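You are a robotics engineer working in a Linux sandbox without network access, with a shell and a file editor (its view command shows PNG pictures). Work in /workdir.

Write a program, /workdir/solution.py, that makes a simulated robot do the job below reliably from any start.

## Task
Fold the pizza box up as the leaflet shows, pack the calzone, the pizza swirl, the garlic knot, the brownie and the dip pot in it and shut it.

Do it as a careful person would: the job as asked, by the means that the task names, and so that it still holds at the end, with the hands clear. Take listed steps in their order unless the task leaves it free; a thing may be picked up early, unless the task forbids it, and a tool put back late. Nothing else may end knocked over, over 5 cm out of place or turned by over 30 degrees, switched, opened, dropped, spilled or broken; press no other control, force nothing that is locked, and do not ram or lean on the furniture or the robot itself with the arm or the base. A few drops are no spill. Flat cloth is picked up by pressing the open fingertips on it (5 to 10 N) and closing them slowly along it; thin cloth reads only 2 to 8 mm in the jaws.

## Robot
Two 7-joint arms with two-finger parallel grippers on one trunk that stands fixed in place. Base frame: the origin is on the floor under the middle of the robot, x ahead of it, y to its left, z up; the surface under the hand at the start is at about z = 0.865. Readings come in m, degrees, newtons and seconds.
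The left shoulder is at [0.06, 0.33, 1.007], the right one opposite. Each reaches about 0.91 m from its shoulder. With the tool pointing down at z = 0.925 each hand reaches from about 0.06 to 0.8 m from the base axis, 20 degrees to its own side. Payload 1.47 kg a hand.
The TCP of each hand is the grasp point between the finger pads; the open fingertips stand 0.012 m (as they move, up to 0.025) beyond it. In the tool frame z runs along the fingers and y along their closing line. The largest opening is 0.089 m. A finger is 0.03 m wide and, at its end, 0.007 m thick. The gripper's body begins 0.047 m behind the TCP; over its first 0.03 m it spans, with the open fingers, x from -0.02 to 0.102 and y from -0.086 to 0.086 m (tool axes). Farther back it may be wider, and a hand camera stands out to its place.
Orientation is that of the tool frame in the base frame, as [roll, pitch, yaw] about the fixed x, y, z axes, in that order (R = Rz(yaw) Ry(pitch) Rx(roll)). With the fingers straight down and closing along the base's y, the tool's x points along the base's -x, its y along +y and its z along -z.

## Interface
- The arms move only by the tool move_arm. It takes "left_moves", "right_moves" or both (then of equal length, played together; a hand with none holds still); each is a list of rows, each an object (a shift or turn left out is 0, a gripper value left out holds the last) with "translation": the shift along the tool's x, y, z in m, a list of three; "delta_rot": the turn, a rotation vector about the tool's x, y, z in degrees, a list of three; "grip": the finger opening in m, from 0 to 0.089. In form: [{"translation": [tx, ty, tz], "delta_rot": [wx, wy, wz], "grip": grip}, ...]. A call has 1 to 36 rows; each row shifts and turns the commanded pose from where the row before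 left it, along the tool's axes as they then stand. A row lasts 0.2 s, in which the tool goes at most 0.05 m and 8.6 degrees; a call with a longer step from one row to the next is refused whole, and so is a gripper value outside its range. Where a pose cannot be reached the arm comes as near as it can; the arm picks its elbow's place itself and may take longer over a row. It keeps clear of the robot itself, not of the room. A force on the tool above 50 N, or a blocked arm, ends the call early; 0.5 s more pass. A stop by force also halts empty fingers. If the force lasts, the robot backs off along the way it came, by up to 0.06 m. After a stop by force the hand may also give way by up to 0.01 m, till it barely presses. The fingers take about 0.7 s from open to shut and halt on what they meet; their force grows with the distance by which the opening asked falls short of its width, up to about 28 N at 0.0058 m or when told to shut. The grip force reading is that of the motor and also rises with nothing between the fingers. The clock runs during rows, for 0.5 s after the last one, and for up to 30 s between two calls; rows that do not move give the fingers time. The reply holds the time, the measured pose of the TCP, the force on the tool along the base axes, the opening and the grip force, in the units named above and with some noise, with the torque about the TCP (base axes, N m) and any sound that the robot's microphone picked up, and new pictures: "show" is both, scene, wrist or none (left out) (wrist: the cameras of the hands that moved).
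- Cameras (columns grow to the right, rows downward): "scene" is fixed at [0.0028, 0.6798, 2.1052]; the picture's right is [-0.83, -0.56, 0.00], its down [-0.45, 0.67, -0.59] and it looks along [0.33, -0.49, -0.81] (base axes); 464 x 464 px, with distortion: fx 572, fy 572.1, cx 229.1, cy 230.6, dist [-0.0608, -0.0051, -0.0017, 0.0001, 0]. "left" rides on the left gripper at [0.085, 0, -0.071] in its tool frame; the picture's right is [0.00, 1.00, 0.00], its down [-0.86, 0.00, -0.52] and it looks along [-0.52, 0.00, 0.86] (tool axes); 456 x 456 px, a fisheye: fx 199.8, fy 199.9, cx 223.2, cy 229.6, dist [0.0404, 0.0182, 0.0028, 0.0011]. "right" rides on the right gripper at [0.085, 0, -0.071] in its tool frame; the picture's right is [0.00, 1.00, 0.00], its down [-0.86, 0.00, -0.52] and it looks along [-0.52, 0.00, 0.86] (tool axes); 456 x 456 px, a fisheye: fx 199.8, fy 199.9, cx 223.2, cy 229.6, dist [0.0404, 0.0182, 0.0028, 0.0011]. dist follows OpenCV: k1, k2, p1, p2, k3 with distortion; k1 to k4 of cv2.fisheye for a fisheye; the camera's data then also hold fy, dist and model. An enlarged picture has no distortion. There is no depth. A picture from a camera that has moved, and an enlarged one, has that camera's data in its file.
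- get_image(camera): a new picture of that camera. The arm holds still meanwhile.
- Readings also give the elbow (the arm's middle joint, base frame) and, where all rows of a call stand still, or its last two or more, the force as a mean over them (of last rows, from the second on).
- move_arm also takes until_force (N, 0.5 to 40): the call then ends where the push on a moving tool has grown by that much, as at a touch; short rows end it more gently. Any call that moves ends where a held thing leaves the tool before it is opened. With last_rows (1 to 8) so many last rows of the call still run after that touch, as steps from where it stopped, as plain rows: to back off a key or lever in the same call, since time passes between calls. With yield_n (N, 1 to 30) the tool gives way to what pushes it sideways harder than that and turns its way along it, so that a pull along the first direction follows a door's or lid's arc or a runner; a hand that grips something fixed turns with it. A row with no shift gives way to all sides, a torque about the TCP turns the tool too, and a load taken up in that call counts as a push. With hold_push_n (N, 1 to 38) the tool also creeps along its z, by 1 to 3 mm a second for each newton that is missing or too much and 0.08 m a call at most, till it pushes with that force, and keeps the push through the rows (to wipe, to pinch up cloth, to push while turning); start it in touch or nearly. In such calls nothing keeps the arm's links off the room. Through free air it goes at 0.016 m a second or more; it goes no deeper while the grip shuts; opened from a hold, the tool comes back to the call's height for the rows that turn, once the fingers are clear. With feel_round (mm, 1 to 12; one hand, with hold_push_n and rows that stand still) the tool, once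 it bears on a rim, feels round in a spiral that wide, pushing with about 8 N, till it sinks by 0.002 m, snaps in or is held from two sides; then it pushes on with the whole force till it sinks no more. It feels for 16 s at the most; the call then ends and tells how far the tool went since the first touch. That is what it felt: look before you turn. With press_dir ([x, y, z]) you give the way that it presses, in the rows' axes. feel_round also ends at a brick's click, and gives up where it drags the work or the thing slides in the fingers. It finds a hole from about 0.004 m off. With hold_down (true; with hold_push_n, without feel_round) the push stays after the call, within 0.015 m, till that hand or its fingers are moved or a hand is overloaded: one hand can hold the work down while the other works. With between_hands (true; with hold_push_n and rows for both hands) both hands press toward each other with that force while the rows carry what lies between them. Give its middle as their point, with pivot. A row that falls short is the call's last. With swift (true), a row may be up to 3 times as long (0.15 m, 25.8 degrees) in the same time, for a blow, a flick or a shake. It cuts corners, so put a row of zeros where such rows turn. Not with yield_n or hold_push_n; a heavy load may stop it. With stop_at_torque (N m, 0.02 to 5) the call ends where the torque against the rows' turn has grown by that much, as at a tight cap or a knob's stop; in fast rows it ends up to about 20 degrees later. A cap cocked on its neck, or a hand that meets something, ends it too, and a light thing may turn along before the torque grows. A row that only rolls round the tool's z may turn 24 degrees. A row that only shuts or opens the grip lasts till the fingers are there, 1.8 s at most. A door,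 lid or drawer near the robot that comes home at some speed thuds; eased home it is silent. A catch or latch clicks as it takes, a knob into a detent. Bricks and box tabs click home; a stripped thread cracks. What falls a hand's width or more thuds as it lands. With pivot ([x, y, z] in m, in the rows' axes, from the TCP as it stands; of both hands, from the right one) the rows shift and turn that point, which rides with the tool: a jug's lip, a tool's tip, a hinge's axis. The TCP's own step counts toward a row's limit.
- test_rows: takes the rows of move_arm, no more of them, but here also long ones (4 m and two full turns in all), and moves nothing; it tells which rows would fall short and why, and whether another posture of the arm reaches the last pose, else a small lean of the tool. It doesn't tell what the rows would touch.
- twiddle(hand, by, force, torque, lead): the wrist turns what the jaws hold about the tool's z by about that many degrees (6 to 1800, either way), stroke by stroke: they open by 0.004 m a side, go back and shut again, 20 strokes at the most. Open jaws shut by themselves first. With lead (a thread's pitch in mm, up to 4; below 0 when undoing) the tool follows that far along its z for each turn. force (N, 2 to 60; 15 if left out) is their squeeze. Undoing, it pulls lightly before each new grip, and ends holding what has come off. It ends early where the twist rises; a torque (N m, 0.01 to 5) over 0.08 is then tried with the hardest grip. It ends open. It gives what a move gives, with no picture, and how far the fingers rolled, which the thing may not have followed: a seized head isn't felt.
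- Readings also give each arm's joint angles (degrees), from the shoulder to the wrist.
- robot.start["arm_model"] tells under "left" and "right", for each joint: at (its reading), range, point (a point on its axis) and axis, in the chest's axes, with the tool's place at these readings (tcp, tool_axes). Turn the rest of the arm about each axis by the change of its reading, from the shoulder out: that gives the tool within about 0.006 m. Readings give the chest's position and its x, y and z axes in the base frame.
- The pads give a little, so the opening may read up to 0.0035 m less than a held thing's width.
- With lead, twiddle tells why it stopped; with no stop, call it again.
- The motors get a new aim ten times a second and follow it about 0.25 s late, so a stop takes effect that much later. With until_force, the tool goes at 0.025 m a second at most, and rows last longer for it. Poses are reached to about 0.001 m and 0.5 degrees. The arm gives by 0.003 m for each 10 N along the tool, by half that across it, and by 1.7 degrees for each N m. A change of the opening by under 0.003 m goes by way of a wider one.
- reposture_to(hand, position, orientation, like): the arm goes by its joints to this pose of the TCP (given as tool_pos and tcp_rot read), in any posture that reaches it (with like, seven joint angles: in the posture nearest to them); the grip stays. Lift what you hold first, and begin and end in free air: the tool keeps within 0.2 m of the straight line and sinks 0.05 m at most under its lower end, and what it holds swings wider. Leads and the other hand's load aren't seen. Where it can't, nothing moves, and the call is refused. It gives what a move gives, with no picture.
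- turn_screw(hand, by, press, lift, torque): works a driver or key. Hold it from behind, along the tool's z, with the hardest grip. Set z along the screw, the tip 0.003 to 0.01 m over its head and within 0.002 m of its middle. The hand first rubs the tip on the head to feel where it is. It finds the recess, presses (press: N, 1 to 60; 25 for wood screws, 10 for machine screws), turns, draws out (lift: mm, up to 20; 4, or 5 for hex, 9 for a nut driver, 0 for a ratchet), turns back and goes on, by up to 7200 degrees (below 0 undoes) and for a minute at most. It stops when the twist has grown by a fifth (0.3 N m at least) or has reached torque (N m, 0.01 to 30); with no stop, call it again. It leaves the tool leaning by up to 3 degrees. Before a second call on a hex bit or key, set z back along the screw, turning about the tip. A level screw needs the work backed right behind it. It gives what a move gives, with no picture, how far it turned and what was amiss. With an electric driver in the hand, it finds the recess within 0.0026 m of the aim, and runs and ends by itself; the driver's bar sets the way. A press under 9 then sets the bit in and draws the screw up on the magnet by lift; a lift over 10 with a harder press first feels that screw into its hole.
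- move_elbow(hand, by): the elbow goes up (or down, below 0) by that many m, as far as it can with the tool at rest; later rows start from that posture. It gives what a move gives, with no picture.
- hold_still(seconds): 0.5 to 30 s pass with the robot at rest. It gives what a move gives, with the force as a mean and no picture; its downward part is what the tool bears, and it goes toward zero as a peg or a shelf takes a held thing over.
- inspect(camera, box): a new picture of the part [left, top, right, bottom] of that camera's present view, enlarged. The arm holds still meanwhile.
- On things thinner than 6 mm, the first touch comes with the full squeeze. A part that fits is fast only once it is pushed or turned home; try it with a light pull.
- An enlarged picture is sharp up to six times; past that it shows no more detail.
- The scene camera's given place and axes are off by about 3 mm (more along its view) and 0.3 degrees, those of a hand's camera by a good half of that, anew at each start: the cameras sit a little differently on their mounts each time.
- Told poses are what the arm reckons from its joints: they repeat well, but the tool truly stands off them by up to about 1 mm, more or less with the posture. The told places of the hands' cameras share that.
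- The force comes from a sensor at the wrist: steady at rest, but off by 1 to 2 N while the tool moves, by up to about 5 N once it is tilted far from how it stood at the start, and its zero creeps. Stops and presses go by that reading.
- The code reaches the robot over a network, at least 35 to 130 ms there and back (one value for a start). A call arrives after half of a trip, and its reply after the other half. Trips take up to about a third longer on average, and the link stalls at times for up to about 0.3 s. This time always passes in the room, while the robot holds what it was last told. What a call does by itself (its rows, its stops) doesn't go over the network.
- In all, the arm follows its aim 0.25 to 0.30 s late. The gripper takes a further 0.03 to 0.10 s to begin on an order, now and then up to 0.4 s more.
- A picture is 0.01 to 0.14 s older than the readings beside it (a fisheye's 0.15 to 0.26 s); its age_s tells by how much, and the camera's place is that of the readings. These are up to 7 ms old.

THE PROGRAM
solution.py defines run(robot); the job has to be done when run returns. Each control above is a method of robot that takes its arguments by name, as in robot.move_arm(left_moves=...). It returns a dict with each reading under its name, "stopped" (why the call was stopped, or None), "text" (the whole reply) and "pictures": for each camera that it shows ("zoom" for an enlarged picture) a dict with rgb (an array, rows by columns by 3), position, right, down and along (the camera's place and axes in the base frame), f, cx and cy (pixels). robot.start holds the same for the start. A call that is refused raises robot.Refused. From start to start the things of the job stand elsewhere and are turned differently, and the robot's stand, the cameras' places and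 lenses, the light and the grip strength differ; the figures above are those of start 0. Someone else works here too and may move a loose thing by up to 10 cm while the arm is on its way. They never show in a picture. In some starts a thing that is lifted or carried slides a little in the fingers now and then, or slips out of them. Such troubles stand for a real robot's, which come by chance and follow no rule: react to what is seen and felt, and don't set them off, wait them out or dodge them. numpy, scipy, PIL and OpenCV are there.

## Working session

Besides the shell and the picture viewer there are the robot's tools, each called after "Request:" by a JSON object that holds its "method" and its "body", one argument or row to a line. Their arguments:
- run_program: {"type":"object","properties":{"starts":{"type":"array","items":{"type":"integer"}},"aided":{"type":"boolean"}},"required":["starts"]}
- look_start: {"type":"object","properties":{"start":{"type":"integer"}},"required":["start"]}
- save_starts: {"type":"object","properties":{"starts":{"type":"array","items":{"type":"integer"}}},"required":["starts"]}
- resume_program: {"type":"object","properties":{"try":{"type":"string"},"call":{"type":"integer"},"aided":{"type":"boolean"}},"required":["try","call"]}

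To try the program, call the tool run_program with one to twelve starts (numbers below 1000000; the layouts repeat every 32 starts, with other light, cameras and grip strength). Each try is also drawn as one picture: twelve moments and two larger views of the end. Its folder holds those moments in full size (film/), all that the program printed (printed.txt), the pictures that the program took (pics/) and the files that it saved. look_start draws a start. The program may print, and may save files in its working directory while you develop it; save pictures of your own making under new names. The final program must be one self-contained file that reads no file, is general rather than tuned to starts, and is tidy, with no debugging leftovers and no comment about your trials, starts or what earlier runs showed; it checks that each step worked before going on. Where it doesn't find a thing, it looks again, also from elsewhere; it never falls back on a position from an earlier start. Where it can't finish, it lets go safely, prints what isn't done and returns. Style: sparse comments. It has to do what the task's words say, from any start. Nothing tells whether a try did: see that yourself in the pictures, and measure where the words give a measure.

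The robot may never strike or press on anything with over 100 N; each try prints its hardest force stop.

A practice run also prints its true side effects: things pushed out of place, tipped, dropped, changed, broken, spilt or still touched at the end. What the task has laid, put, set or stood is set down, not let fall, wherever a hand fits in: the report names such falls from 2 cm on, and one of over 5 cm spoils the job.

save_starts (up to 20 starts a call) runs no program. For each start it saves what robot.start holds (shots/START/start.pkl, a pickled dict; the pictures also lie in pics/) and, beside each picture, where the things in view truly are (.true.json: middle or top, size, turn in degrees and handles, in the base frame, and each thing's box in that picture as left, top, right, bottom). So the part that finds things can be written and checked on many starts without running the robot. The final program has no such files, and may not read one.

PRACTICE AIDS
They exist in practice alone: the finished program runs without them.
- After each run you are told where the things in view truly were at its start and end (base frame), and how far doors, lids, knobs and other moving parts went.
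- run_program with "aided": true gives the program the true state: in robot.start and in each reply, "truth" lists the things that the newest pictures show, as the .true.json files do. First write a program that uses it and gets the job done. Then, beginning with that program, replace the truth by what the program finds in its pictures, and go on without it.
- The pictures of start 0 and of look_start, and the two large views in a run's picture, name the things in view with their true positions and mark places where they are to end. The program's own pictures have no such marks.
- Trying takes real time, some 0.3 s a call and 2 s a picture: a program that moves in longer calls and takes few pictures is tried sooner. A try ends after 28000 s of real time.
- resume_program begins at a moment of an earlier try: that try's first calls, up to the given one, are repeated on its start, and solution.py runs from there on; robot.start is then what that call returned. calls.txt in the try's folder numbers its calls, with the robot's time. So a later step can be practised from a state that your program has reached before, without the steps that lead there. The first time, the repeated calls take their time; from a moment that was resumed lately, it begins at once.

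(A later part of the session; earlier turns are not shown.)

```bash
cd /workdir && grep -v "^STATE" runs/064_start76/log.txt | sed 's/ wt8[0-9]//; s/ iw9[0-9]//' | cut -c1-190 | tail -68
```

```text
#1 t510 L(-88,61,81)a(89,0,25)F(0,1,1)g22 R(228,-27,200)a(-181,-10,-10)F(0,0,0)g0 fl50 box(0,-1,0)
#2 t512 L(-88,39,32)a(89,0,25)F(-1,0,0)g10 lid-1 fl50 box(0,-1,0)
#3 t519 R(104,-30,191)a(-181,0,-12)F(1,0,0)g0 lid8 fl50 box(0,-1,0)
#4 t523 L(-89,39,32)a(89,0,25)F(-1,0,0)g10 R(104,-30,191)a(-181,0,-12)F(1,0,0)g0 lid8 fl50 box(0,-1,0)
#5 t524 R(174,-30,174)a(-181,0,-12)F(1,-1,0)g0 lid4 fl50 box(0,-1,0)
injected 1
#6 t526 L(-89,39,32)a(89,0,25)F(-1,1,0)g26 lid4 fl50 box(-1,-1,0)
#7 t527 L(-89,39,150)a(89,0,25)F(0,0,0)g26 bw69 lid4 fl50 box(-2,-1,0)
#8 t528 R(174,-30,174)a(-181,0,-12)F(0,0,1)g0 bw69 lid4 fl50 box(-2,-1,0)
#9 t530 R(174,-170,174)a(-181,0,-12)F(0,0,0)g0 lid-1 fl50 box(-13,-16,-12)
#10 t536 L(21,115,200)a(269,-3,7)F(0,0,0)g0 R(21,-115,200)a(-271,0,-4)F(0,0,0)g0 bw32 lid-1 box(-13,-16,-12)
#11 t537 L(21,115,200)a(269,-3,7)F(-1,0,0)g0 R(21,-115,200)a(-271,0,-4)F(0,-1,0)g0 bw32 lid-1 box(-13,-16,-12) REPOSTURE (44,34,0,52,0,87,133)(44,34,0,52,3,87,133)
ANG [('back', 88, 32.3), ('lid', 92, -1.0), ('flap', 86, 49.5)]
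LOOK 13 [ 486.5 -264.6  -13.7] m0.59 err [ 0.5  0.4 -0.7] 
#14 t547 L(19,115,200)a(257,-7,12)F(0,1,0)g0 R(21,-115,200)a(-284,-1,-4)F(0,0,0)g0 box(0,0,1)
ANG [('back', 30, 32.3), ('lid', np.float64(2.0), -1.0), ('flap', 50, 49.5)]
LOOK 16 [ 485.7 -265.   -13.4] m0.62 err [-0.3  0.  -0.4] lid2/-1
   CHECK FAILED
== 18 shut the lid
#17 t561 L(-89,63,80)a(77,6,24)F(0,0,0)g22 R(227,-27,196)a(-193,-5,-9)F(0,0,0)g0 lid-1 fl50 box(0,0,0)
#18 t564 L(-88,41,32)a(77,6,24)F(0,0,1)g10 lid-1 fl50 box(0,0,0)
#19 t569 R(103,-30,189)a(-194,-3,-12)F(1,0,1)g0 lid7 fl50 box(0,0,0)
#20 t573 L(-89,40,32)a(77,6,24)F(-1,0,1)g10 R(103,-30,189)a(-194,-3,-12)F(0,-1,0)g0 lid7 fl50 box(0,0,0)
#21 t574 R(174,-30,172)a(-194,-3,-12)F(0,0,0)g0 lid4 fl50 box(0,0,0)
#22 t579 L(-151,39,80)a(-14,-11,18)F(0,1,0)g70 bw69 lid4 fl50 box(-2,1,0)
#23 t581 L(-108,0,29)a(-13,-24,6)F(-2,2,0)g70 lid4 fl50 box(-1,1,0)
#24 t583 R(59,-30,138)a(-194,-3,-12)F(1,0,1)g0 bw90 lid28 fl50 box(-1,1,-1)
#25 t587 R(39,-30,91)a(-194,-3,-12)F(0,0,2)g0 bw90 lid59 fl50 box(0,1,-1)
#26 t589 R(60,-30,68)a(-194,-3,-12)F(0,0,2)g0 bw90 lid69 fl50 box(0,1,-1)
injected 2
#27 t590 L(-108,0,29)a(-13,-24,6)F(-1,1,0)g70 R(60,-30,68)a(-194,-3,-12)F(1,0,2)g0 bw90 lid69 fl50 box(0,1,-1)
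#28 t591 L(-108,0,29)a(-13,-24,6)F(-1,1,0)g70 R(60,-30,68)a(-194,-3,-12)F(1,0,2)g0 bw90 lid69 fl50 box(0,1,-1)
#29 t592 L(-108,0,151)a(-13,-24,6)F(-1,1,0)g70 bw90 lid71 fl8 box(-1,1,-1) d124(52)
#30 t593 R(60,-30,151)a(-194,-3,-12)F(0,0,0)g0 bw87 lid60 fl17 box(-5,3,-1) d129(42)
#31 t595 R(60,-170,150)a(-194,-3,-12)F(0,0,0)g0 lid61 fl18 box(-5,3,-1) wall98
#32 t603 L(10,106,198)a(235,-7,11)F(-1,0,0)g0 R(21,-116,200)a(-283,-1,-4)F(0,0,0)g0 lid33 fl18 box(-5,3,-1)
#33 t604 L(21,115,199)a(257,-6,11)F(0,0,0)g0 R(21,-116,200)a(-283,-1,-4)F(0,0,0)g0 lid33 fl18 box(-5,3,-1)
ANG [('back', 88, 87.4), ('lid', 92, 32.8), ('flap', 86, 17.6)]
LOOK 35 [ 481.  -262.8  -14.2] m0.59 err [-0.  -0.8 -0.2] 
#36 t607 L(20,115,199)a(256,-6,11)F(0,0,0)g0 R(20,-115,200)a(-284,-1,-4)F(0,0,0)g0 lid33 fl18 box(0,1,0)
ANG [('back', 40, 87.4), ('lid', np.float64(35.0), 32.8), ('flap', 50, 17.6)]
LOOK 38 [ 480.6 -262.4  -14.7] m0.61 err [-0.4 -0.4 -0.7] lid35/33
   CHECK FAILED
== 18 shut the lid
#39 t621 L(-88,62,80)a(75,7,24)F(0,0,1)g22 R(291,-170,201)a(-195,-15,-6)F(0,0,0)g0 fl18 box(0,0,1) wall53
#40 t624 L(-88,39,32)a(75,6,24)F(0,-1,3)g10 bw42 fl18 box(0,-1,0) wall53
#41 t629 R(103,-30,191)a(-194,-3,-12)F(0,0,0)g0 lid42 fl18 box(0,-1,0)
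#42 t633 L(-88,39,32)a(75,7,24)F(0,-1,3)g10 R(104,-30,191)a(-194,-3,-12)F(0,0,0)g0 lid42 fl18 box(0,-1,0)
#43 t634 R(175,-29,175)a(-194,-3,-12)F(0,0,1)g0 lid36 fl18 box(0,-1,0)
#44 t639 L(-150,39,79)a(-15,-10,19)F(-1,1,0)g70 bw48 lid36 fl18 box(0,-1,0)
#45 t641 L(-108,-1,28)a(-15,-24,6)F(-1,1,0)g70 lid36 fl18 box(0,-1,0)
#46 t643 R(59,-30,138)a(-194,-3,-12)F(0,0,1)g0 lid52 fl18 box(0,-1,0)
#47 t646 R(40,-30,93)a(-194,-3,-12)F(0,0,1)g0 bw86 lid64 fl18 box(0,-1,0)
#48 t648 R(62,-30,70)a(-194,-3,-12)F(0,0,2)g0 bw88 lid70 fl18 box(0,-1,0)
#49 t653 L(-93,18,53)a(-15,-5,22)F(-6,2,0)g0 bw86 lid67 fl70 box(0,-1,0)
#50 t656 R(40,-32,81)a(-195,-5,-12)F(9,-4,35)g0 bw88 lid65 fl86 box(-8,-3,-3)
#51 t658 L(-145,19,117)a(-15,-5,22)F(-1,0,0)g0 bw90 lid86 fl-5 box(-9,-2,-3)
#52 t660 R(29,-30,52)a(-194,-3,-12)F(-1,-1,5)g0 bw90 lid89 fl-5 box(-9,-2,-3)
#53 t666 L(-145,19,117)a(-15,-5,22)F(-1,0,0)g0 R(29,-30,52)a(-194,-3,-12)F(0,-1,5)g0 bw90 lid89 fl-5 box(-9,-2,-3)
#54 t669 R(36,-29,113)a(-194,-3,-12)F(0,0,1)g0 bw79 lid60 fl-5 box(-9,-2,-3)
#55 t676 L(7,107,199)a(233,-6,12)F(-1,0,0)g0 R(21,-115,200)a(-284,-1,-4)F(0,0,0)g0 lid55 fl-4 box(-9,-2,-3)
#56 t678 L(20,115,200)a(255,-6,11)F(-1,0,0)g0 R(21,-115,200)a(-284,-1,-4)F(0,0,0)g0 lid55 fl-4 box(-9,-2,-3)
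ANG [('back', 88, 79.0), ('lid', 92, 55.0), ('flap', 86, -4.4)]
LOOK 58 [ 472.3 -263.7  -17.8] m0.59 err [0.3 0.3 0.2] 
#59 t680 L(20,114,200)a(252,-6,11)F(-1,1,0)g0 R(21,-116,199)a(-288,-1,-4)F(0,0,0)g0 lid55 fl-4 box(0,0,0)
ANG [('back', 90, 79.0), ('lid', np.float64(90.0), 55.0), ('flap', 50, -4.4)]
LOOK 61 [ 472.3 -263.7  -17.9] m0.58 err [0.3 0.3 0.1] lid90/55
   CHECK FAILED
```

```bash
cd /workdir && ls && wc -l src/*.py && cat mk && cat src/a_base.py src/b_model.py
```

```text
__pycache__
dev
last
log
mk
pics
rs
rs2
runs
shots
solution.py
src
st
start0
tools
view
   52 src/a_base.py
  104 src/b_model.py
  205 src/c_vision.py
   99 src/c_wfood.py
  220 src/d_arms.py
  605 src/e_job.py
    9 src/z_run.py
 1294 total
#!/bin/bash
# ./mk 'devrun(robot,...)'  -> dev solution ; ./mk final -> final solution
cd /workdir
if [ "$1" = final ]; then cat src/[a-z]_*.py > solution.py; else
cat src/[a-y]_*.py dev/hook.py > solution.py
if [ -f "$1" ]; then cat "$1" >> solution.py; else printf 'def run(robot):\n    %s\n' "$1" >> solution.py; fi; fi
python3 -m py_compile solution.py
"""Fold a flat pizza box, pack it and shut it.

Lengths are in mm and angles in degrees. The box frame has its origin on the table under the
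middle of the box's floor, X toward the lid, Y to the left and Z up.
"""
import re
from collections import namedtuple
from contextlib import contextmanager, suppress

import cv2
import numpy as np
from scipy.optimize import least_squares
from scipy.spatial.transform import Rotation

LEFT, RIGHT = 1, -1
ARM = {LEFT: 'left', RIGHT: 'right'}
TABLE = 865.0
X, Y, Z = np.eye(3)


class Failed(Exception):
    pass


def vec(*v):
    return np.array(v, float)


def unit(v):
    return np.asarray(v, float) / (np.linalg.norm(v, axis=-1, keepdims=True) + 1e-12)


def sin(a):
    return np.sin(np.radians(a))


def cos(a):
    return np.cos(np.radians(a))


def rot(axis, angle):
    return Rotation.from_rotvec(unit(axis) * np.radians(angle)).as_matrix()


def to_world(pose, points):
    """Points of a frame that lies on the table at pose (x, y, yaw), in the base frame."""
    return np.asarray(points, float) @ rot(Z, pose[2]).T + vec(pose[0], pose[1], TABLE)


def to_local(pose, points):
    return (np.asarray(points, float) - vec(pose[0], pose[1], TABLE)) @ rot(Z, pose[2])


# ---------------------------------------------------------------- the box's shape

def blank():
    """name: (parent, a point of the hinge, direction away from it, outline that begins and ends at the hinge)."""
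    def across(x0, x1, y0, y1):
        return [(x0, y0), (x1, y1), (x1, -y1), (x0, -y0)]

    panels = {
        'floor': (None, (0, 0), (1, 0), across(-91.6, 91.6, 86.5, 86.5)),
        'front': ('floor', (-91.6, 0), (-1, 0), across(-91.6, -139.6, 87.5, 87.5)),
        'rim': ('front', (-139.6, 0), (-1, 0), across(-139.6, -146.5, 83, 83)),
        'inner': ('rim', (-146.5, 0), (-1, 0), across(-146.5, -192, 83, 81)),
        'back': ('floor', (91.6, 0), (1, 0), across(91.6, 140.3, 86.5, 86.5)),
        'lid': ('back', (140.3, 0), (1, 0), across(140.3, 312, 82.2, 82.2)),
        'flap': ('lid', (312, 0), (1, 0), across(312, 352, 77, 65.5)),
    }
    for s, side in ARM.items():
        def mirrored(*points):
            return [(x, s * y) for x, y in points]

        panels[f'{side} side'] = ('floor', (0, s * 86.5), (0, s), mirrored(
            (-88.2, 86.5), (-88.2, 134.5), (88.2, 134.5), (88.2, 86.5)))
        panels[f'{side} front ear'] = (f'{side} side', (-88.2, 0), (-1, 0), mirrored(
            (-88.2, 88.5), (-147.5, 88.5), (-147.5, 122), (-128, 132.5), (-88.2, 132.5)))
        panels[f'{side} back ear'] = (f'{side} side', (88.2, 0), (1, 0), mirrored(
            (88.2, 88.5), (143.5, 88.5), (143.5, 122), (125, 132.5), (88.2, 132.5)))
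        panels[f'{side} wing'] = ('lid', (0, s * 82.2), (0, s), mirrored(
            (147, 82.2), (155, 99), (170, 113), (192, 122), (290, 122), (306, 82.2)))
    return panels


PANELS = blank()
HINGED_SIDES = {'front': (1,), 'rim': (1,), 'back': (1,), 'lid': (0, 1, 2),
                'left side': (0, 2), 'right side': (0, 2)}
CARRIES = {'front': ('rim', 'inner'), 'back': ('lid', 'left wing', 'right wing', 'flap'),
           'lid': ('left wing', 'right wing', 'flap')}


def fold(angles):
    """Each panel's rotation and shift from the flat blank into the box frame."""
    placed = {}
    for name, (parent, hinge, away, _) in PANELS.items():
        R0, t0 = placed.get(parent, (np.eye(3), np.zeros(3)))
        R, p = rot(np.cross(vec(*away, 0), Z), angles.get(name, 0)), vec(*hinge, 1.5)
        placed[name] = R0 @ R, R0 @ (p - R @ p) + t0
    return placed


def flat_pieces(name, length=26):
    """A panel's edges as short pieces: five points, the outward normal, and the face (0: the hinge's outside)."""
    outline = np.array(PANELS[name][3], float)
    pieces = []
    for i, (a, b) in enumerate(zip(outline, np.roll(outline, -1, 0))):
        if i in HINGED_SIDES.get(name, ()) or np.linalg.norm(b - a) < 10:
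            continue
        out = unit([(b - a)[1], -(b - a)[0]])
        out *= np.sign(out @ (a - outline.mean(0)))
        n = int(np.ceil(np.linalg.norm(b - a) / length))
        for k in range(n):
            line = a + (b - a) * ((k + np.linspace(.1, .9, 5)) / n)[:, None]
            if i == len(outline) - 1:
                pieces.append((np.c_[line + out, [0] * 5], vec(*out, 0), 0))
            else:
                pieces += [(np.c_[line, [1.5 + 1.5 * face] * 5], vec(*out, 0), face) for face in (1, -1)]
    return [np.array(column) for column in zip(*pieces)]


PIECES = {name: flat_pieces(name) for name in PANELS if name != 'floor'}


def covered(placed, eye, points, own=None):
    """Which points a panel hides from the eye."""
    hidden = np.zeros(len(points), bool)
    for name, (R, t) in placed.items():
        if name == own:
            continue
        a, b = (eye - t) @ R - vec(0, 0, 1.5), (points - t) @ R - vec(0, 0, 1.5)
        share = a[2] / (a[2] - b[:, 2] + 1e-9)
        hit = a[:2] + share[:, None] * (b[:, :2] - a[:2])
        corners = np.array(PANELS[name][3], float)
        along, rel = np.roll(corners, -1, 0) - corners, hit[:, None] - corners
        turn = along[:, 0] * rel[..., 1] - along[:, 1] * rel[..., 0]
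        hidden |= (share > 0) & (share < 1) & ((turn > 0).all(1) | (turn < 0).all(1))
    return hidden


def visible_edges(angles, eye, names=None):
    """The edge pieces that an eye in the box frame sees, and their outward normals."""
    placed, points, normals = fold(angles), [], []
    for name, (line, out, face) in PIECES.items():
        if names and name not in names:
            continue
        R, t = placed[name]
        line, out = line @ R.T + t, out @ R.T
        sight = unit(eye - line[:, 2])
        facing = sight @ R[:, 2]
        seen = np.where(face == 0, (facing < 0) & (angles.get(name, 0) > 45),
                        (face * facing > 0) | ((sight * out).sum(1) > .1))
        seen &= ~covered(placed, eye, line[:, 2], name)
        points.append(line[seen])
        normals.append(out[seen])
    return np.concatenate(points), np.concatenate(normals)
```

```bash
cd /workdir && cat src/c_vision.py
```

```text
# ---------------------------------------------------------------- pictures

def tones_of(rgb):
    """Brightness, warmth and greenness."""
    r, g, b = np.log(rgb).transpose(2, 0, 1)
    return np.dstack([(r + g + b) / 3, 3 * (r - b), 3 * (g - (r + b) / 2)])


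class View:
    """A picture, its camera, and the hands that may stand in the way."""

    def __init__(self, picture, hands=(), white=None):
        self.cam, self.hands, self.blurs = picture, hands, {}
        self.mount(np.zeros(6), np.eye(3))
        self.rgb = np.asarray(picture['rgb'], np.float32)
        self.tones = tones_of(self.rgb + 8)
        # The gripper's white body, low in a hand camera's picture, shows the colour cast.
        self.white = np.median(self.tones[375:430, 170:280], (0, 1)) if white is None else white
        self.tones -= self.white

    def mount(self, error, tool):
        """Correct the told place of the camera by a shift and a turn, both in the tool's axes."""
        turn = Rotation.from_rotvec(tool @ np.radians(error[3:])).as_matrix()
        self.eye = vec(*self.cam['position']) * 1000 + tool @ error[:3]
        self.axes = np.array([self.cam[k] for k in ('right', 'down', 'along')], float) @ turn.T

    def project(self, points):
        c = self.cam
        x, y, z = np.moveaxis((points - self.eye) @ self.axes.T, -1, 0)
        if c.get('model') == 'fisheye':
            r = np.hypot(x, y) + 1e-9
            t = np.arctan2(r, z)
            scale = t * np.polyval([*c['dist'][::-1], 1], t * t) / r
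        else:
            scale = 1 / np.maximum(z, 1e-3)
        return np.stack([c['f'] * x * scale + c['cx'], c.get('fy', c['f']) * y * scale + c['cy']], -1) - .5

    def pixels_per_mm(self, point):
        return self.cam['f'] / np.linalg.norm(point - self.eye)

    def sees(self, points):
        uv, (h, w) = self.project(points), self.rgb.shape[:2]
        free = (uv > 3).all(-1) & (uv < (w - 4, h - 4)).all(-1)
        if self.cam.get('model') == 'fisheye':
            free &= np.linalg.norm(uv - (self.cam['cx'], self.cam['cy']), axis=-1) < .49 * w
        for tcp, R, gap in self.hands:
            a, b = (self.eye - tcp) @ R, (points - tcp) @ R
            for low, high in hand_boxes(gap):
                if not ((a > low) & (a < high)).all():
                    t0, t1 = (low - a) / (b - a + 1e-9), (high - a) / (b - a + 1e-9)
                    enter, leave = np.minimum(t0, t1).max(-1), np.maximum(t0, t1).min(-1)
                    free &= ~((enter < leave) & (leave > 0) & (enter < 1))
        return free

    def sample(self, image, uv):
        flat = uv.reshape(-1, 2).astype(np.float32)
        grid, depth = np.resize(flat, (len(flat) // 1024 + 1, 1024, 2)), image.shape[2]
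        got = cv2.remap(image, grid, None, cv2.INTER_LINEAR, borderMode=cv2.BORDER_REPLICATE)
        return got.reshape(-1, depth)[:len(flat)].reshape(*uv.shape[:-1], depth)

    def blurred(self, sigma):
        key = round(sigma, 1)
        if key not in self.blurs:
            self.blurs[key] = cv2.GaussianBlur(self.tones, (0, 0), key)
        return self.blurs[key]

    def match(self, pieces, reach):
        """How much pieces (..., n, 3) look like edges of card, from the tones reach mm to either side."""
        px = max(.7, reach * self.pixels_per_mm(pieces.reshape(-1, 3).mean(0)))
        uv, image = self.project(pieces), self.blurred(.6 * px)
        side = unit(uv[..., -1:, :] - uv[..., :1, :])[..., ::-1] * (px, -px)
        a, b = self.sample(image, uv + side).mean(-2), self.sample(image, uv - side).mean(-2)
        step = ((a - b) ** 2).sum(-1)
        return step / (step + .1 ** 2) * np.maximum(card_like(a), card_like(b))

    def clear_tones(self):
        """The tones without the lens's haze, which the black fingers show; shade then leaves a colour as it is."""
        light = cv2.GaussianBlur(self.rgb ** 2.2, (0, 0), .8)
        haze = .72 * np.percentile(light[80:376, 80:376], 2, (0, 1)).astype(np.float32)
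        return tones_of(np.maximum(light - haze, 200) ** (1 / 2.2)) - self.white.astype(np.float32)

    def plan(self, tones, z, x0, x1, y0, y1, step):
        """The tones on a level grid (rows along x), with the grid and what of it is seen."""
        gx, gy = np.meshgrid(np.arange(x0, x1, step), np.arange(y0, y1, step), indexing='ij')
        grid = np.dstack([gx, gy, np.full_like(gx, z)])
        return self.sample(tones, self.project(grid)), grid, self.sees(grid)


def hand_boxes(gap):
    """A hand's rough shape, as boxes in its tool frame."""
    inner, tip = gap / 2, fingertip(gap)
    boxes = [((-22, -56, -140), (35, 56, -47)), ((-58, -48, -330), (48, 48, -85)), ((70, -22, -110), (115, 22, -74))]
    for s in (1, -1):
        for y0, y1, z0, z1 in ((inner - 1, inner + 15, tip - 45, tip + 2), (inner, max(54, inner + 32), -50, tip - 42)):
            boxes.append(((-17, min(s * y0, s * y1), z0), (17, max(s * y0, s * y1), z1)))
    return np.array(boxes, float)


def fingertip(gap):
    """How far the fingertips stand beyond the TCP."""
    return np.sqrt(55 ** 2 - (gap / 2 - 9) ** 2) - 30


def card_like(tones):
    return np.exp(-((tones[..., 1] - .14) / .3) ** 2) * np.clip(2 * tones[..., 0] + 2.6, 0, 1)


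def pose_scores(views, angles, pose, trials, reach, names):
    total, count = np.zeros(len(trials)), 0
    for view in views:
        pieces, _ = visible_edges(angles, to_local(pose, view.eye), names)
        pieces = pieces[view.sees(to_world(pose, pieces[:, 2]))]
        if reach > 3:
            pieces = pieces[:, ::4]
        for i in range(0, len(trials) * bool(len(pieces)), 2000):
            x, y, yaw = trials[i:i + 2000].T[..., None, None]
            px, py, pz = np.moveaxis(pieces, -1, 0)
            moved = np.stack([x + px * cos(yaw) - py * sin(yaw), y + px * sin(yaw) + py * cos(yaw),
                              TABLE + pz + 0 * x], -1)
            total[i:i + 2000] += view.match(moved, reach).sum(1)
        count += len(pieces)
    return total / max(count, 1)


def fit_pose(views, angles, pose, span=12, turn=4, names=None):
    """The pose within span and turn of the given one whose edges match best, and how well they do."""
    step = min(span / 4, 8)
    while True:
        shifts, turns = np.arange(-span, span + .01, step), np.arange(-turn, turn + .01, min(step / 3, turn))
        trials = pose + np.stack(np.meshgrid(shifts, shifts, turns), -1).reshape(-1, 3)
        scores = pose_scores(views, angles, pose, trials, max(step, 1), names)
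        pose = trials[scores.argmax()]
        if step < .5:
            return pose, scores.max()
        span, turn, step = 1.5 * step, step / 2, step / 2


def fit_hinge(views, angles, pose, name, low, high):
    """The angle at which the edges of a panel, and of those that it carries, match best."""
    names = [name, *CARRIES.get(name, ())]

    def score(angle):
        found = []
        for view in views:
            pieces = to_world(pose, visible_edges({**angles, name: angle}, to_local(pose, view.eye), names)[0])
            pieces = pieces[view.sees(pieces[:, 2])]
            if len(pieces):
                found += list(view.match(pieces, 1))
        return sum(found) / (len(found) + 3)

    best = max(np.arange(low, high + 1, 2.), key=score)
    return max(best + np.arange(-1.5, 2, .5), key=score)


def edge_marks(view, pose):
    """Where the flat blank's upper outline really runs in a picture: points, their pixels, and the normals there."""
    pieces, out = visible_edges({}, to_local(pose, view.eye))
    keep = (pieces[:, 2, 2] > 2) & view.sees(to_world(pose, pieces[:, 2]))
    keep &= ~covered(fold({}), vec(0, 0, 900), pieces[:, 2] * (1, 1, 0) + 6 * out)
    pieces, out = pieces[keep], out[keep]
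    uv = view.project(to_world(pose, pieces))
    normal = unit(uv[:, -1] - uv[:, 0])[:, ::-1] * (1, -1)
    normal *= np.sign(((view.project(to_world(pose, pieces[:, 2] + out)) - uv[:, 2]) * normal).sum(1))[:, None]
    shifts = np.arange(-3.5, 3.6, .1)
    profile = view.sample(view.blurred(.7), uv[:, None] + shifts[:, None, None] * normal[:, None, None])[..., 0].mean(2)
    drop = profile[:, :-14] - profile[:, 14:]
    clear = drop.max(1) > .04
    return pieces[clear, 2], (uv[:, 2] + shifts[7 + drop.argmax(1), None] * normal)[clear], normal[clear]


def calibrate(shots):
    """Each hand camera's mounting error, from pictures (hand, view, tool axes, rough pose) of the blank at rest."""
    marks = [edge_marks(view, pose) for _, view, _, pose in shots]
    spread = np.tile([1.6, 1.6, 2.2, .17, .17, .17], 2)

    def misses(x):
        errors, out = {LEFT: x[3:9], RIGHT: x[9:]}, [x[3:] / spread]
        for (hand, view, tool, _), (points, uv, normal) in zip(shots, marks):
            view.mount(errors[hand], tool)
            out.append(((view.project(to_world(x[:3], points)) - uv) * normal).sum(1))
        return np.concatenate(out)

    x = least_squares(misses, np.r_[shots[-1][3], np.zeros(12)], loss='soft_l1', f_scale=.6, x_scale='jac').x
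    return x[:3], {LEFT: x[3:9], RIGHT: x[9:]}


def find_lane(views, pose):
    """The table's front and right edges, and points (x, y) of the other things on it."""
    step, window = 2, (pose[0] - 330, pose[0] + 260, pose[1] - 400, pose[1] + 480)
    total, weight = 0, 0
    for view in views:
        tones, grid, seen = view.plan(np.dstack([view.tones[..., 1], view.clear_tones()[..., 1]]), TABLE, *window, step)
        share = (seen / np.linalg.norm(grid - view.eye, axis=-1) ** 6)[..., None]
        total, weight = total + tones * share, weight + share
    warm, clear_warm = cv2.split(cv2.GaussianBlur((total / (weight + 1e-30)).astype(np.float32), (0, 0), 1.2))
    wood = cv2.morphologyEx((warm > .29).astype(np.uint8), cv2.MORPH_OPEN, np.ones((5, 5)))
    count, labels, stats, _ = cv2.connectedComponentsWithStats(wood)
    table = np.isin(labels, 1 + np.flatnonzero(stats[1:, cv2.CC_STAT_AREA] * step ** 2 > 3000))
    rows, columns = np.flatnonzero(table.sum(1) * step > 120), np.flatnonzero(table.sum(0) * step > 80)
    if not len(rows) or not len(columns):
        return None
    front, right = grid[rows[0], 0, 0], grid[0, columns[0], 1]
    things = table & (clear_warm > .95) & (grid[..., 0] < front + 480)
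    return front, right, grid[cv2.morphologyEx(things.astype(np.uint8), cv2.MORPH_OPEN, np.ones((4, 4))) > 0][:, :2]
```

```bash
cd /workdir && cat src/c_wfood.py src/d_arms.py
```

```text
# ---------------------------------------------------------------- the food

# height: where the outline shows; shape: its power as a superellipse; squeeze: how far the jaws go past its width.
Food = namedtuple('Food', 'length width height shape tone spread squeeze')
FOODS = {
    'calzone': Food(64, 40, 8, 2.6, (-.6, 2.3, .29, .02), (.9, .65, .17, .07), 3),
    'pizza swirl': Food(48, 48, 12, 2, (-.55, 2.8, .07, .085), (.8, 1.2, .48, .135), 4.3),
    'garlic knot': Food(43, 43, 13, 2, (-.5, 1.48, .32, .03), (2, .7, .16, .05), 3.7),
    'brownie': Food(42, 42, 18, 8, (-1.1, .76, -.27, .02), (.75, .8, .14, .15), 3.5),
    'dip pot': Food(47, 47, 20, 2, (-.6, .1, 1.25, .1), (1, .6, .75, .5), 3.5),
}
Sighting = namedtuple('Sighting', 'point yaw match')


def beyond_outline(food, yaw, dx, dy):
    """About how far points lie outside a food's outline, and past which of its four sides."""
    u, v = (dx * cos(yaw) + dy * sin(yaw)) / food.length, (dy * cos(yaw) - dx * sin(yaw)) / food.width
    out = ((np.abs(u) ** food.shape + np.abs(v) ** food.shape) ** (1 / food.shape) - .5) * food.width
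    return out, 2 * (u > v) + (u > -v)


def outline_score(like, food, yaw, step):
    """How well each place fits a food: alike inside its outline, and less so past each side."""
    ticks = np.arange(-int(44 / step), int(44 / step) + 1) * step
    out, sides = beyond_outline(food, yaw, ticks[:, None], ticks)
    slope = -out * np.exp(-(out / 3.5) ** 2)
    score = cv2.filter2D(like, -1, (out < -2) / (out < -2).sum())
    for side in range(4):
        inner, outer = np.maximum(slope, 0) * (sides == side), np.maximum(-slope, 0) * (sides == side)
        drop = np.maximum(cv2.filter2D(like, -1, inner / inner.sum() - outer / outer.sum()), 0)
        score *= (drop / (drop + .15)) ** .25
    return score


def fit_outline(like, grid, food, middle, yaws):
    """The middle and yaw, near a rough middle, that part the food best from what is round it."""
    near = np.linalg.norm(grid - middle, axis=-1) < food.length / 2 + 22
    like, (dx, dy, _) = like[near], (grid[near] - middle).T

    def contrast(x, y, yaw):
        out = beyond_outline(food, yaw, dx - x, dy - y)[0]
        inside = np.clip(.5 - out / 3, 0, 1)
        ring = np.clip(.5 - (out - 8) / 3, 0, 1) - inside
        return like @ (inside / inside.sum() - ring / ring.sum())

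    best = max(((0, 0, yaw) for yaw in yaws), key=lambda p: contrast(*p))
    for size in (2, 2, 1, 1, .5):
        steps = np.stack(np.meshgrid(*[(0, -size, size)] * 3), -1).reshape(-1, 3) * (1, 1, 3)
        best = max(best + steps, key=lambda p: contrast(*p))
    return middle + (*best[:2], 0), best[2]


def food_features(tones, step):
    tones = cv2.GaussianBlur(tones, (0, 0), 1 / step)
    green = cv2.GaussianBlur(tones[..., 2], (0, 0), 2.5 / step)
    speckle = np.sqrt(cv2.GaussianBlur((tones[..., 2] - green) ** 2, (0, 0), 3 / step))
    return np.dstack([tones[..., :2], green, speckle])


def find_food(view, window, support, known=(), step=1.5):
    """name: sighting, for each food that shows in the window (x0, x1, y0, y1) if it lies at that height.

    Less evidence will do for a food where it is known to have been.
    """
    tones, grid, seen = view.plan(view.clear_tones(), TABLE + support + 17, *window, step)
    features = food_features(tones, step)
    fits = {}
    for name, food in FOODS.items():
        like = seen / (1 + (((features - food.tone) / food.spread) ** 2).sum(-1) ** 2)
        yaws = range(0, 180 if food.length > food.width else 90 if food.shape > 2 else 1, 15)
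        score = np.max([outline_score(like.astype(np.float32), food, yaw, step) for yaw in yaws], 0)
        if name in known:
            score[np.linalg.norm(grid - known[name].point, axis=-1) < 25] *= 1.25
        fits[name] = score, like, yaws
    found, free = {}, seen.copy()
    while fits:
        name = max(fits, key=lambda n: (fits[n][0] * free).max())
        score, like, yaws = fits.pop(name)
        best = np.unravel_index((score * free).argmax(), free.shape)
        if (score * free)[best] < .42:
            break
        middle, yaw = fit_outline(like, grid, FOODS[name], grid[best], yaws)
        found[name] = Sighting(at_height(view.eye, middle, support + FOODS[name].height), yaw, score[best])
        free &= np.linalg.norm(grid - middle, axis=-1) > 36
    return found


def at_height(eye, point, z):
    """Where the line of sight through a point is z above the table."""
    return eye + (point - eye) * (TABLE + z - eye[2]) / (point[2] - eye[2])


def crossing(eye_a, point_a, eye_b, point_b):
    """The point of the first line of sight that is nearest to the second, and how far the two miss each other."""
    a, b = np.linalg.lstsq(np.c_[point_a - eye_a, eye_b - point_b], eye_b - eye_a, rcond=None)[0]
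    on_a, on_b = eye_a + a * (point_a - eye_a), eye_b + b * (point_b - eye_b)
    return on_a, np.linalg.norm(on_a - on_b)


# ---------------------------------------------------------------- the arms

NARROW_SIDE = (-15.2, 0, 0)
REACH = 628


def attitude(yaw, lean_x, lean_y):
    """The fingers down and turned by yaw, with the hand's body then leaning toward x and y."""
    return Rotation.from_rotvec(np.radians([-lean_y, lean_x, 0])).as_matrix() @ rot(Z, yaw) @ np.diag([-1., 1, -1])


def attitude_of(R, hand):
    up = -R[:, 2]
    lean = unit(up[:2]) * np.degrees(np.arccos(np.clip(up[2], -1, 1)))
    level = R @ np.diag([-1., 1, -1])
    level = (attitude(0, *lean) @ np.diag([-1., 1, -1])).T @ level
    yaw, lowest = np.degrees(np.arctan2(level[1, 0], level[0, 0])), -35 if hand == LEFT else -335
    return vec((yaw - lowest) % 360 + lowest, *lean)


def shoulder(hand):
    return vec(60, 330 * hand, 1007)


def stretch(hand, tcp, R):
    """The way from the shoulder to the wrist."""
    back = tcp - 247 * R[:, 2] - shoulder(hand)
    return back - 76 * unit(back - (back @ R[:, 2]) * R[:, 2])


def elbow_rise(way):
    """How steeply the upper arm stands while the elbow is straight above that way."""
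    length = np.linalg.norm(way)
    return np.degrees(np.arccos(np.clip((length ** 2 - 34700) / (595 * length), -1, 1)) + np.arcsin(way[2] / length))


def elbow_side(way):
    """How far to the right of its shoulder the elbow's housing reaches."""
    return unit(way[:2]) @ (71, -298 * cos(elbow_rise(way))) + 40


Aim = namedtuple('Aim', 'tcp att gap rows')


def eased(hand, point, att, spot, elbow_room):
    """The attitude with as much more lean as the arm's reach and the room for its elbow call for."""
    att, home = vec(*att), vec(0, *unit((shoulder(hand) - point)[:2]))
    for _ in range(36):
        R = attitude(*att)
        way = stretch(hand, point - R @ spot, R)
        if np.linalg.norm(way) > REACH:
            att += home
        elif hand == RIGHT and elbow_side(way) > elbow_room and way[1] > 0 and att[1] < 24:
            att[1] += 1
        else:
            break
    return att


class At:
    """A waypoint in the box frame for a spot of the fingertips (off, in tool axes from their middle).

    The fingertips' lowest corner stays at or above floor. A rigid waypoint keeps its attitude
    however awkward that is for the arm.
    """

    def __init__(self, point, att, gap=0, off=(0, 0, 0), rows=1, floor=-np.inf, rigid=False):
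        self.point, self.att, self.gap, self.off = vec(*point), vec(*att), gap, vec(*off)
        self.rows, self.floor, self.rigid = rows, floor, rigid

    def resolve(self, hand, frame, elbow_room=np.inf):
        point, spot = to_world(frame, self.point), fingertip(self.gap) * Z + self.off
        att = vec(self.att[0] + frame[2], *(rot(Z, frame[2]) @ vec(*self.att[1:], 0))[:2])
        if not self.rigid:
            att = eased(hand, point, att, spot, elbow_room)
        R = attitude(*att)
        lowest = (point - R @ self.off)[2] - 15.2 * abs(R[2, 0]) - (self.gap / 2 + 6.5) * abs(R[2, 1])
        return Aim(point - R @ spot + Z * max(0, TABLE + self.floor - lowest), att, self.gap, self.rows)


class Arms:
    def __init__(self, robot):
        self.robot, self.now = robot, robot.start
        self.frame, self.elbow_room = vec(0, 0, 0), 115
        self.aims, self.passed, self.pressing, self.clicks = {}, {}, {}, 0
        for hand in ARM:
            self.settle(hand)

    def read(self, hand, what):
        return np.array(self.now[f'{ARM[hand]}_{what}'], float)

    def tool(self, hand):
        R = Rotation.from_euler('xyz', self.read(hand, 'tcp_rot'), degrees=True).as_matrix()
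        return self.read(hand, 'tool_pos') * 1000, R

    def gap(self, hand):
        return float(self.read(hand, 'finger_gap')) * 1000

    def tip(self, hand, off=(0, 0, 0)):
        tcp, R = self.tool(hand)
        return to_local(self.frame, tcp + R @ (vec(0, 0, fingertip(self.gap(hand))) + off))

    def settle(self, hand):
        """Go on from where the hand really is."""
        tcp, R = self.tool(hand)
        self.aims[hand] = Aim(tcp, attitude_of(R, hand), None, 1)

    def rows(self, hand, way, step):
        last, rows = self.aims[hand], []
        tcp, R = last.tcp, attitude(*last.att)
        for index, aim in enumerate(way):
            aim = aim.resolve(hand, self.frame, self.elbow_room) if isinstance(aim, At) else aim
            shift, turn = aim.tcp - last.tcp, aim.att - last.att
            n = max(aim.rows, int(np.ceil(max(np.linalg.norm(shift) / step, np.linalg.norm(turn) / 7.5) - 1e-6)))
            for share in np.arange(1, n + 1) / n:
                here = Aim(last.tcp + shift * share, last.att + turn * share, aim.gap, 1)
                R1 = attitude(*here.att)
                row = {'translation': (R.T @ (here.tcp - tcp) / 1000).tolist(),
                       'delta_rot': np.degrees(Rotation.from_matrix(R.T @ R1).as_rotvec()).tolist()}
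                if aim.gap is not None:
                    row['grip'] = min(aim.gap / 1000, .089)
                rows.append((row, here, index))
                tcp, R = here.tcp, R1
            last = aim
        return rows

    def move(self, ways, step=45, **options):
        """Play waypoints for one hand or both. Returns why the robot stopped early, if it did."""
        for hand in ways:
            if hand in self.pressing:
                self.settle(hand)
                self.move({hand: [self.aims[hand]._replace(tcp=self.aims[hand].tcp - 30 * self.pressing.pop(hand), rows=2)]})
                self.settle(hand)
            free = np.linalg.norm(self.read(hand, 'force')) < 1.5
            if free and np.linalg.norm(self.tool(hand)[0] - self.aims[hand].tcp) > 2:
                self.settle(hand)
        plans = {hand: self.rows(hand, way, step) for hand, way in ways.items()}
        count = max(map(len, plans.values()))
        for plan in plans.values():
            plan += [({}, *plan[-1][1:])] * (count - len(plan))
        for i in range(0, count, 36):
            moves = {f'{ARM[hand]}_moves': [row for row, _, _ in plan[i:i + 36]] for hand, plan in plans.items()}
            self.now = self.robot.move_arm(**moves, **options)
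            for hand, plan in plans.items():
                self.aims[hand] = plan[i:i + 36][-1][1]
            self.clicks += self.now['text'].count('click')
            stopped = self.now['stopped']
            astray = 'out of reach' in self.now['text'] and any(
                np.linalg.norm(self.tool(hand)[0] - self.aims[hand].tcp) > 12 for hand in plans)
            if stopped or astray:
                row = re.search(r'in row (\d+)', stopped or '')
                for hand, plan in plans.items():
                    self.settle(hand)
                    self.passed[hand] = plan[min(i + int(row[1]) - 1, count - 1) if row else i][2]
                if stopped and ('left the tool' in stopped or 'until_force' in options):
                    return stopped
                raise Failed(stopped or 'a pose was out of reach')
        return None

    def go(self, hand, *way, **options):
        return self.move({hand: way}, **options)

    def insist(self, hand, way, **options):
        """Go through the waypoints even where the robot stops because something slips in the fingers."""
        way = list(way)
        for _ in range(len(way) + 3):
            if not self.go(hand, *way, **options):
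                return
            del way[:self.passed[hand]]

    def rise(self, hand, height):
        """The aim straight above the hand at which its fingertips are at least that high."""
        aim, spot = self.aims[hand], fingertip(self.gap(hand)) * Z
        tip = aim.tcp + attitude(*aim.att) @ spot
        tip[2] = max(tip[2] + 25 * (hand in self.pressing), TABLE + height)
        att = eased(hand, tip, aim.att, spot, self.elbow_room)
        return Aim(tip - attitude(*att) @ spot, att, None, 1)

    def over(self, hand, point, height):
        """Up to height, across, and down to the waypoint."""
        above = At((*point.point[:2], max(point.point[2], height)), point.att, point.gap, point.off)
        return [self.rise(hand, height), above, point]

    def unwind(self, hand, slack=14):
        """Put the elbow back on top and the last joint in its range; left alone, the joints wind up."""
        joints, (tcp, R) = self.read(hand, 'joint angles'), self.tool(hand)
        yaw, *lean = attitude_of(R, hand)
        way = stretch(hand, tcp, R)
        swing = -hand * np.degrees(np.arctan2(way[1], way[0]))
        if abs(joints[2]) > slack or abs(swing - 180 + hand * yaw - joints[6]) > 120:
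            turn = max(hand * yaw, 60)
            like = [swing, 80 - elbow_rise(way), 0, joints[3], 0, joints[5], swing - 180 + turn]
            angles = Rotation.from_matrix(attitude(hand * turn, *lean)).as_euler('xyz', degrees=True)
            with suppress(self.robot.Refused):
                self.now = self.robot.reposture_to(hand=ARM[hand], position=(tcp / 1000).tolist(),
                                                   orientation=angles.tolist(), like=[float(a) for a in like])
            self.settle(hand)

    def close(self, hand, waypoint):
        """Close the fingers in one stroke, and wait till they have stopped seeking their place."""
        aim = waypoint.resolve(hand, self.frame, self.elbow_room)
        self.go(hand, aim._replace(gap=None), aim)
        gaps = [self.gap(hand)]
        while len(gaps) < 3 or len(gaps) < 9 and np.ptp(gaps[-3:]) > .5:
            self.wait(.5)
            gaps.append(self.gap(hand))

    def press(self, hand, force, bias=(0, 0)):
        """Bear down and keep the push; the slant toward the shoulder cancels the arm's sideways give."""
        tcp, R = self.tool(hand)
        way = .4 * vec(*unit((shoulder(hand) - tcp)[:2]), 0) - Z + rot(Z, self.frame[2]) @ vec(*bias, 0)
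        self.now = self.robot.move_arm(**{f'{ARM[hand]}_moves': [{}] * 4}, hold_push_n=force, hold_down=True,
                                       press_dir=(R.T @ unit(way)).tolist())
        self.settle(hand)
        self.pressing[hand] = way

    def wait(self, seconds):
        self.now = self.robot.hold_still(seconds=seconds)
```

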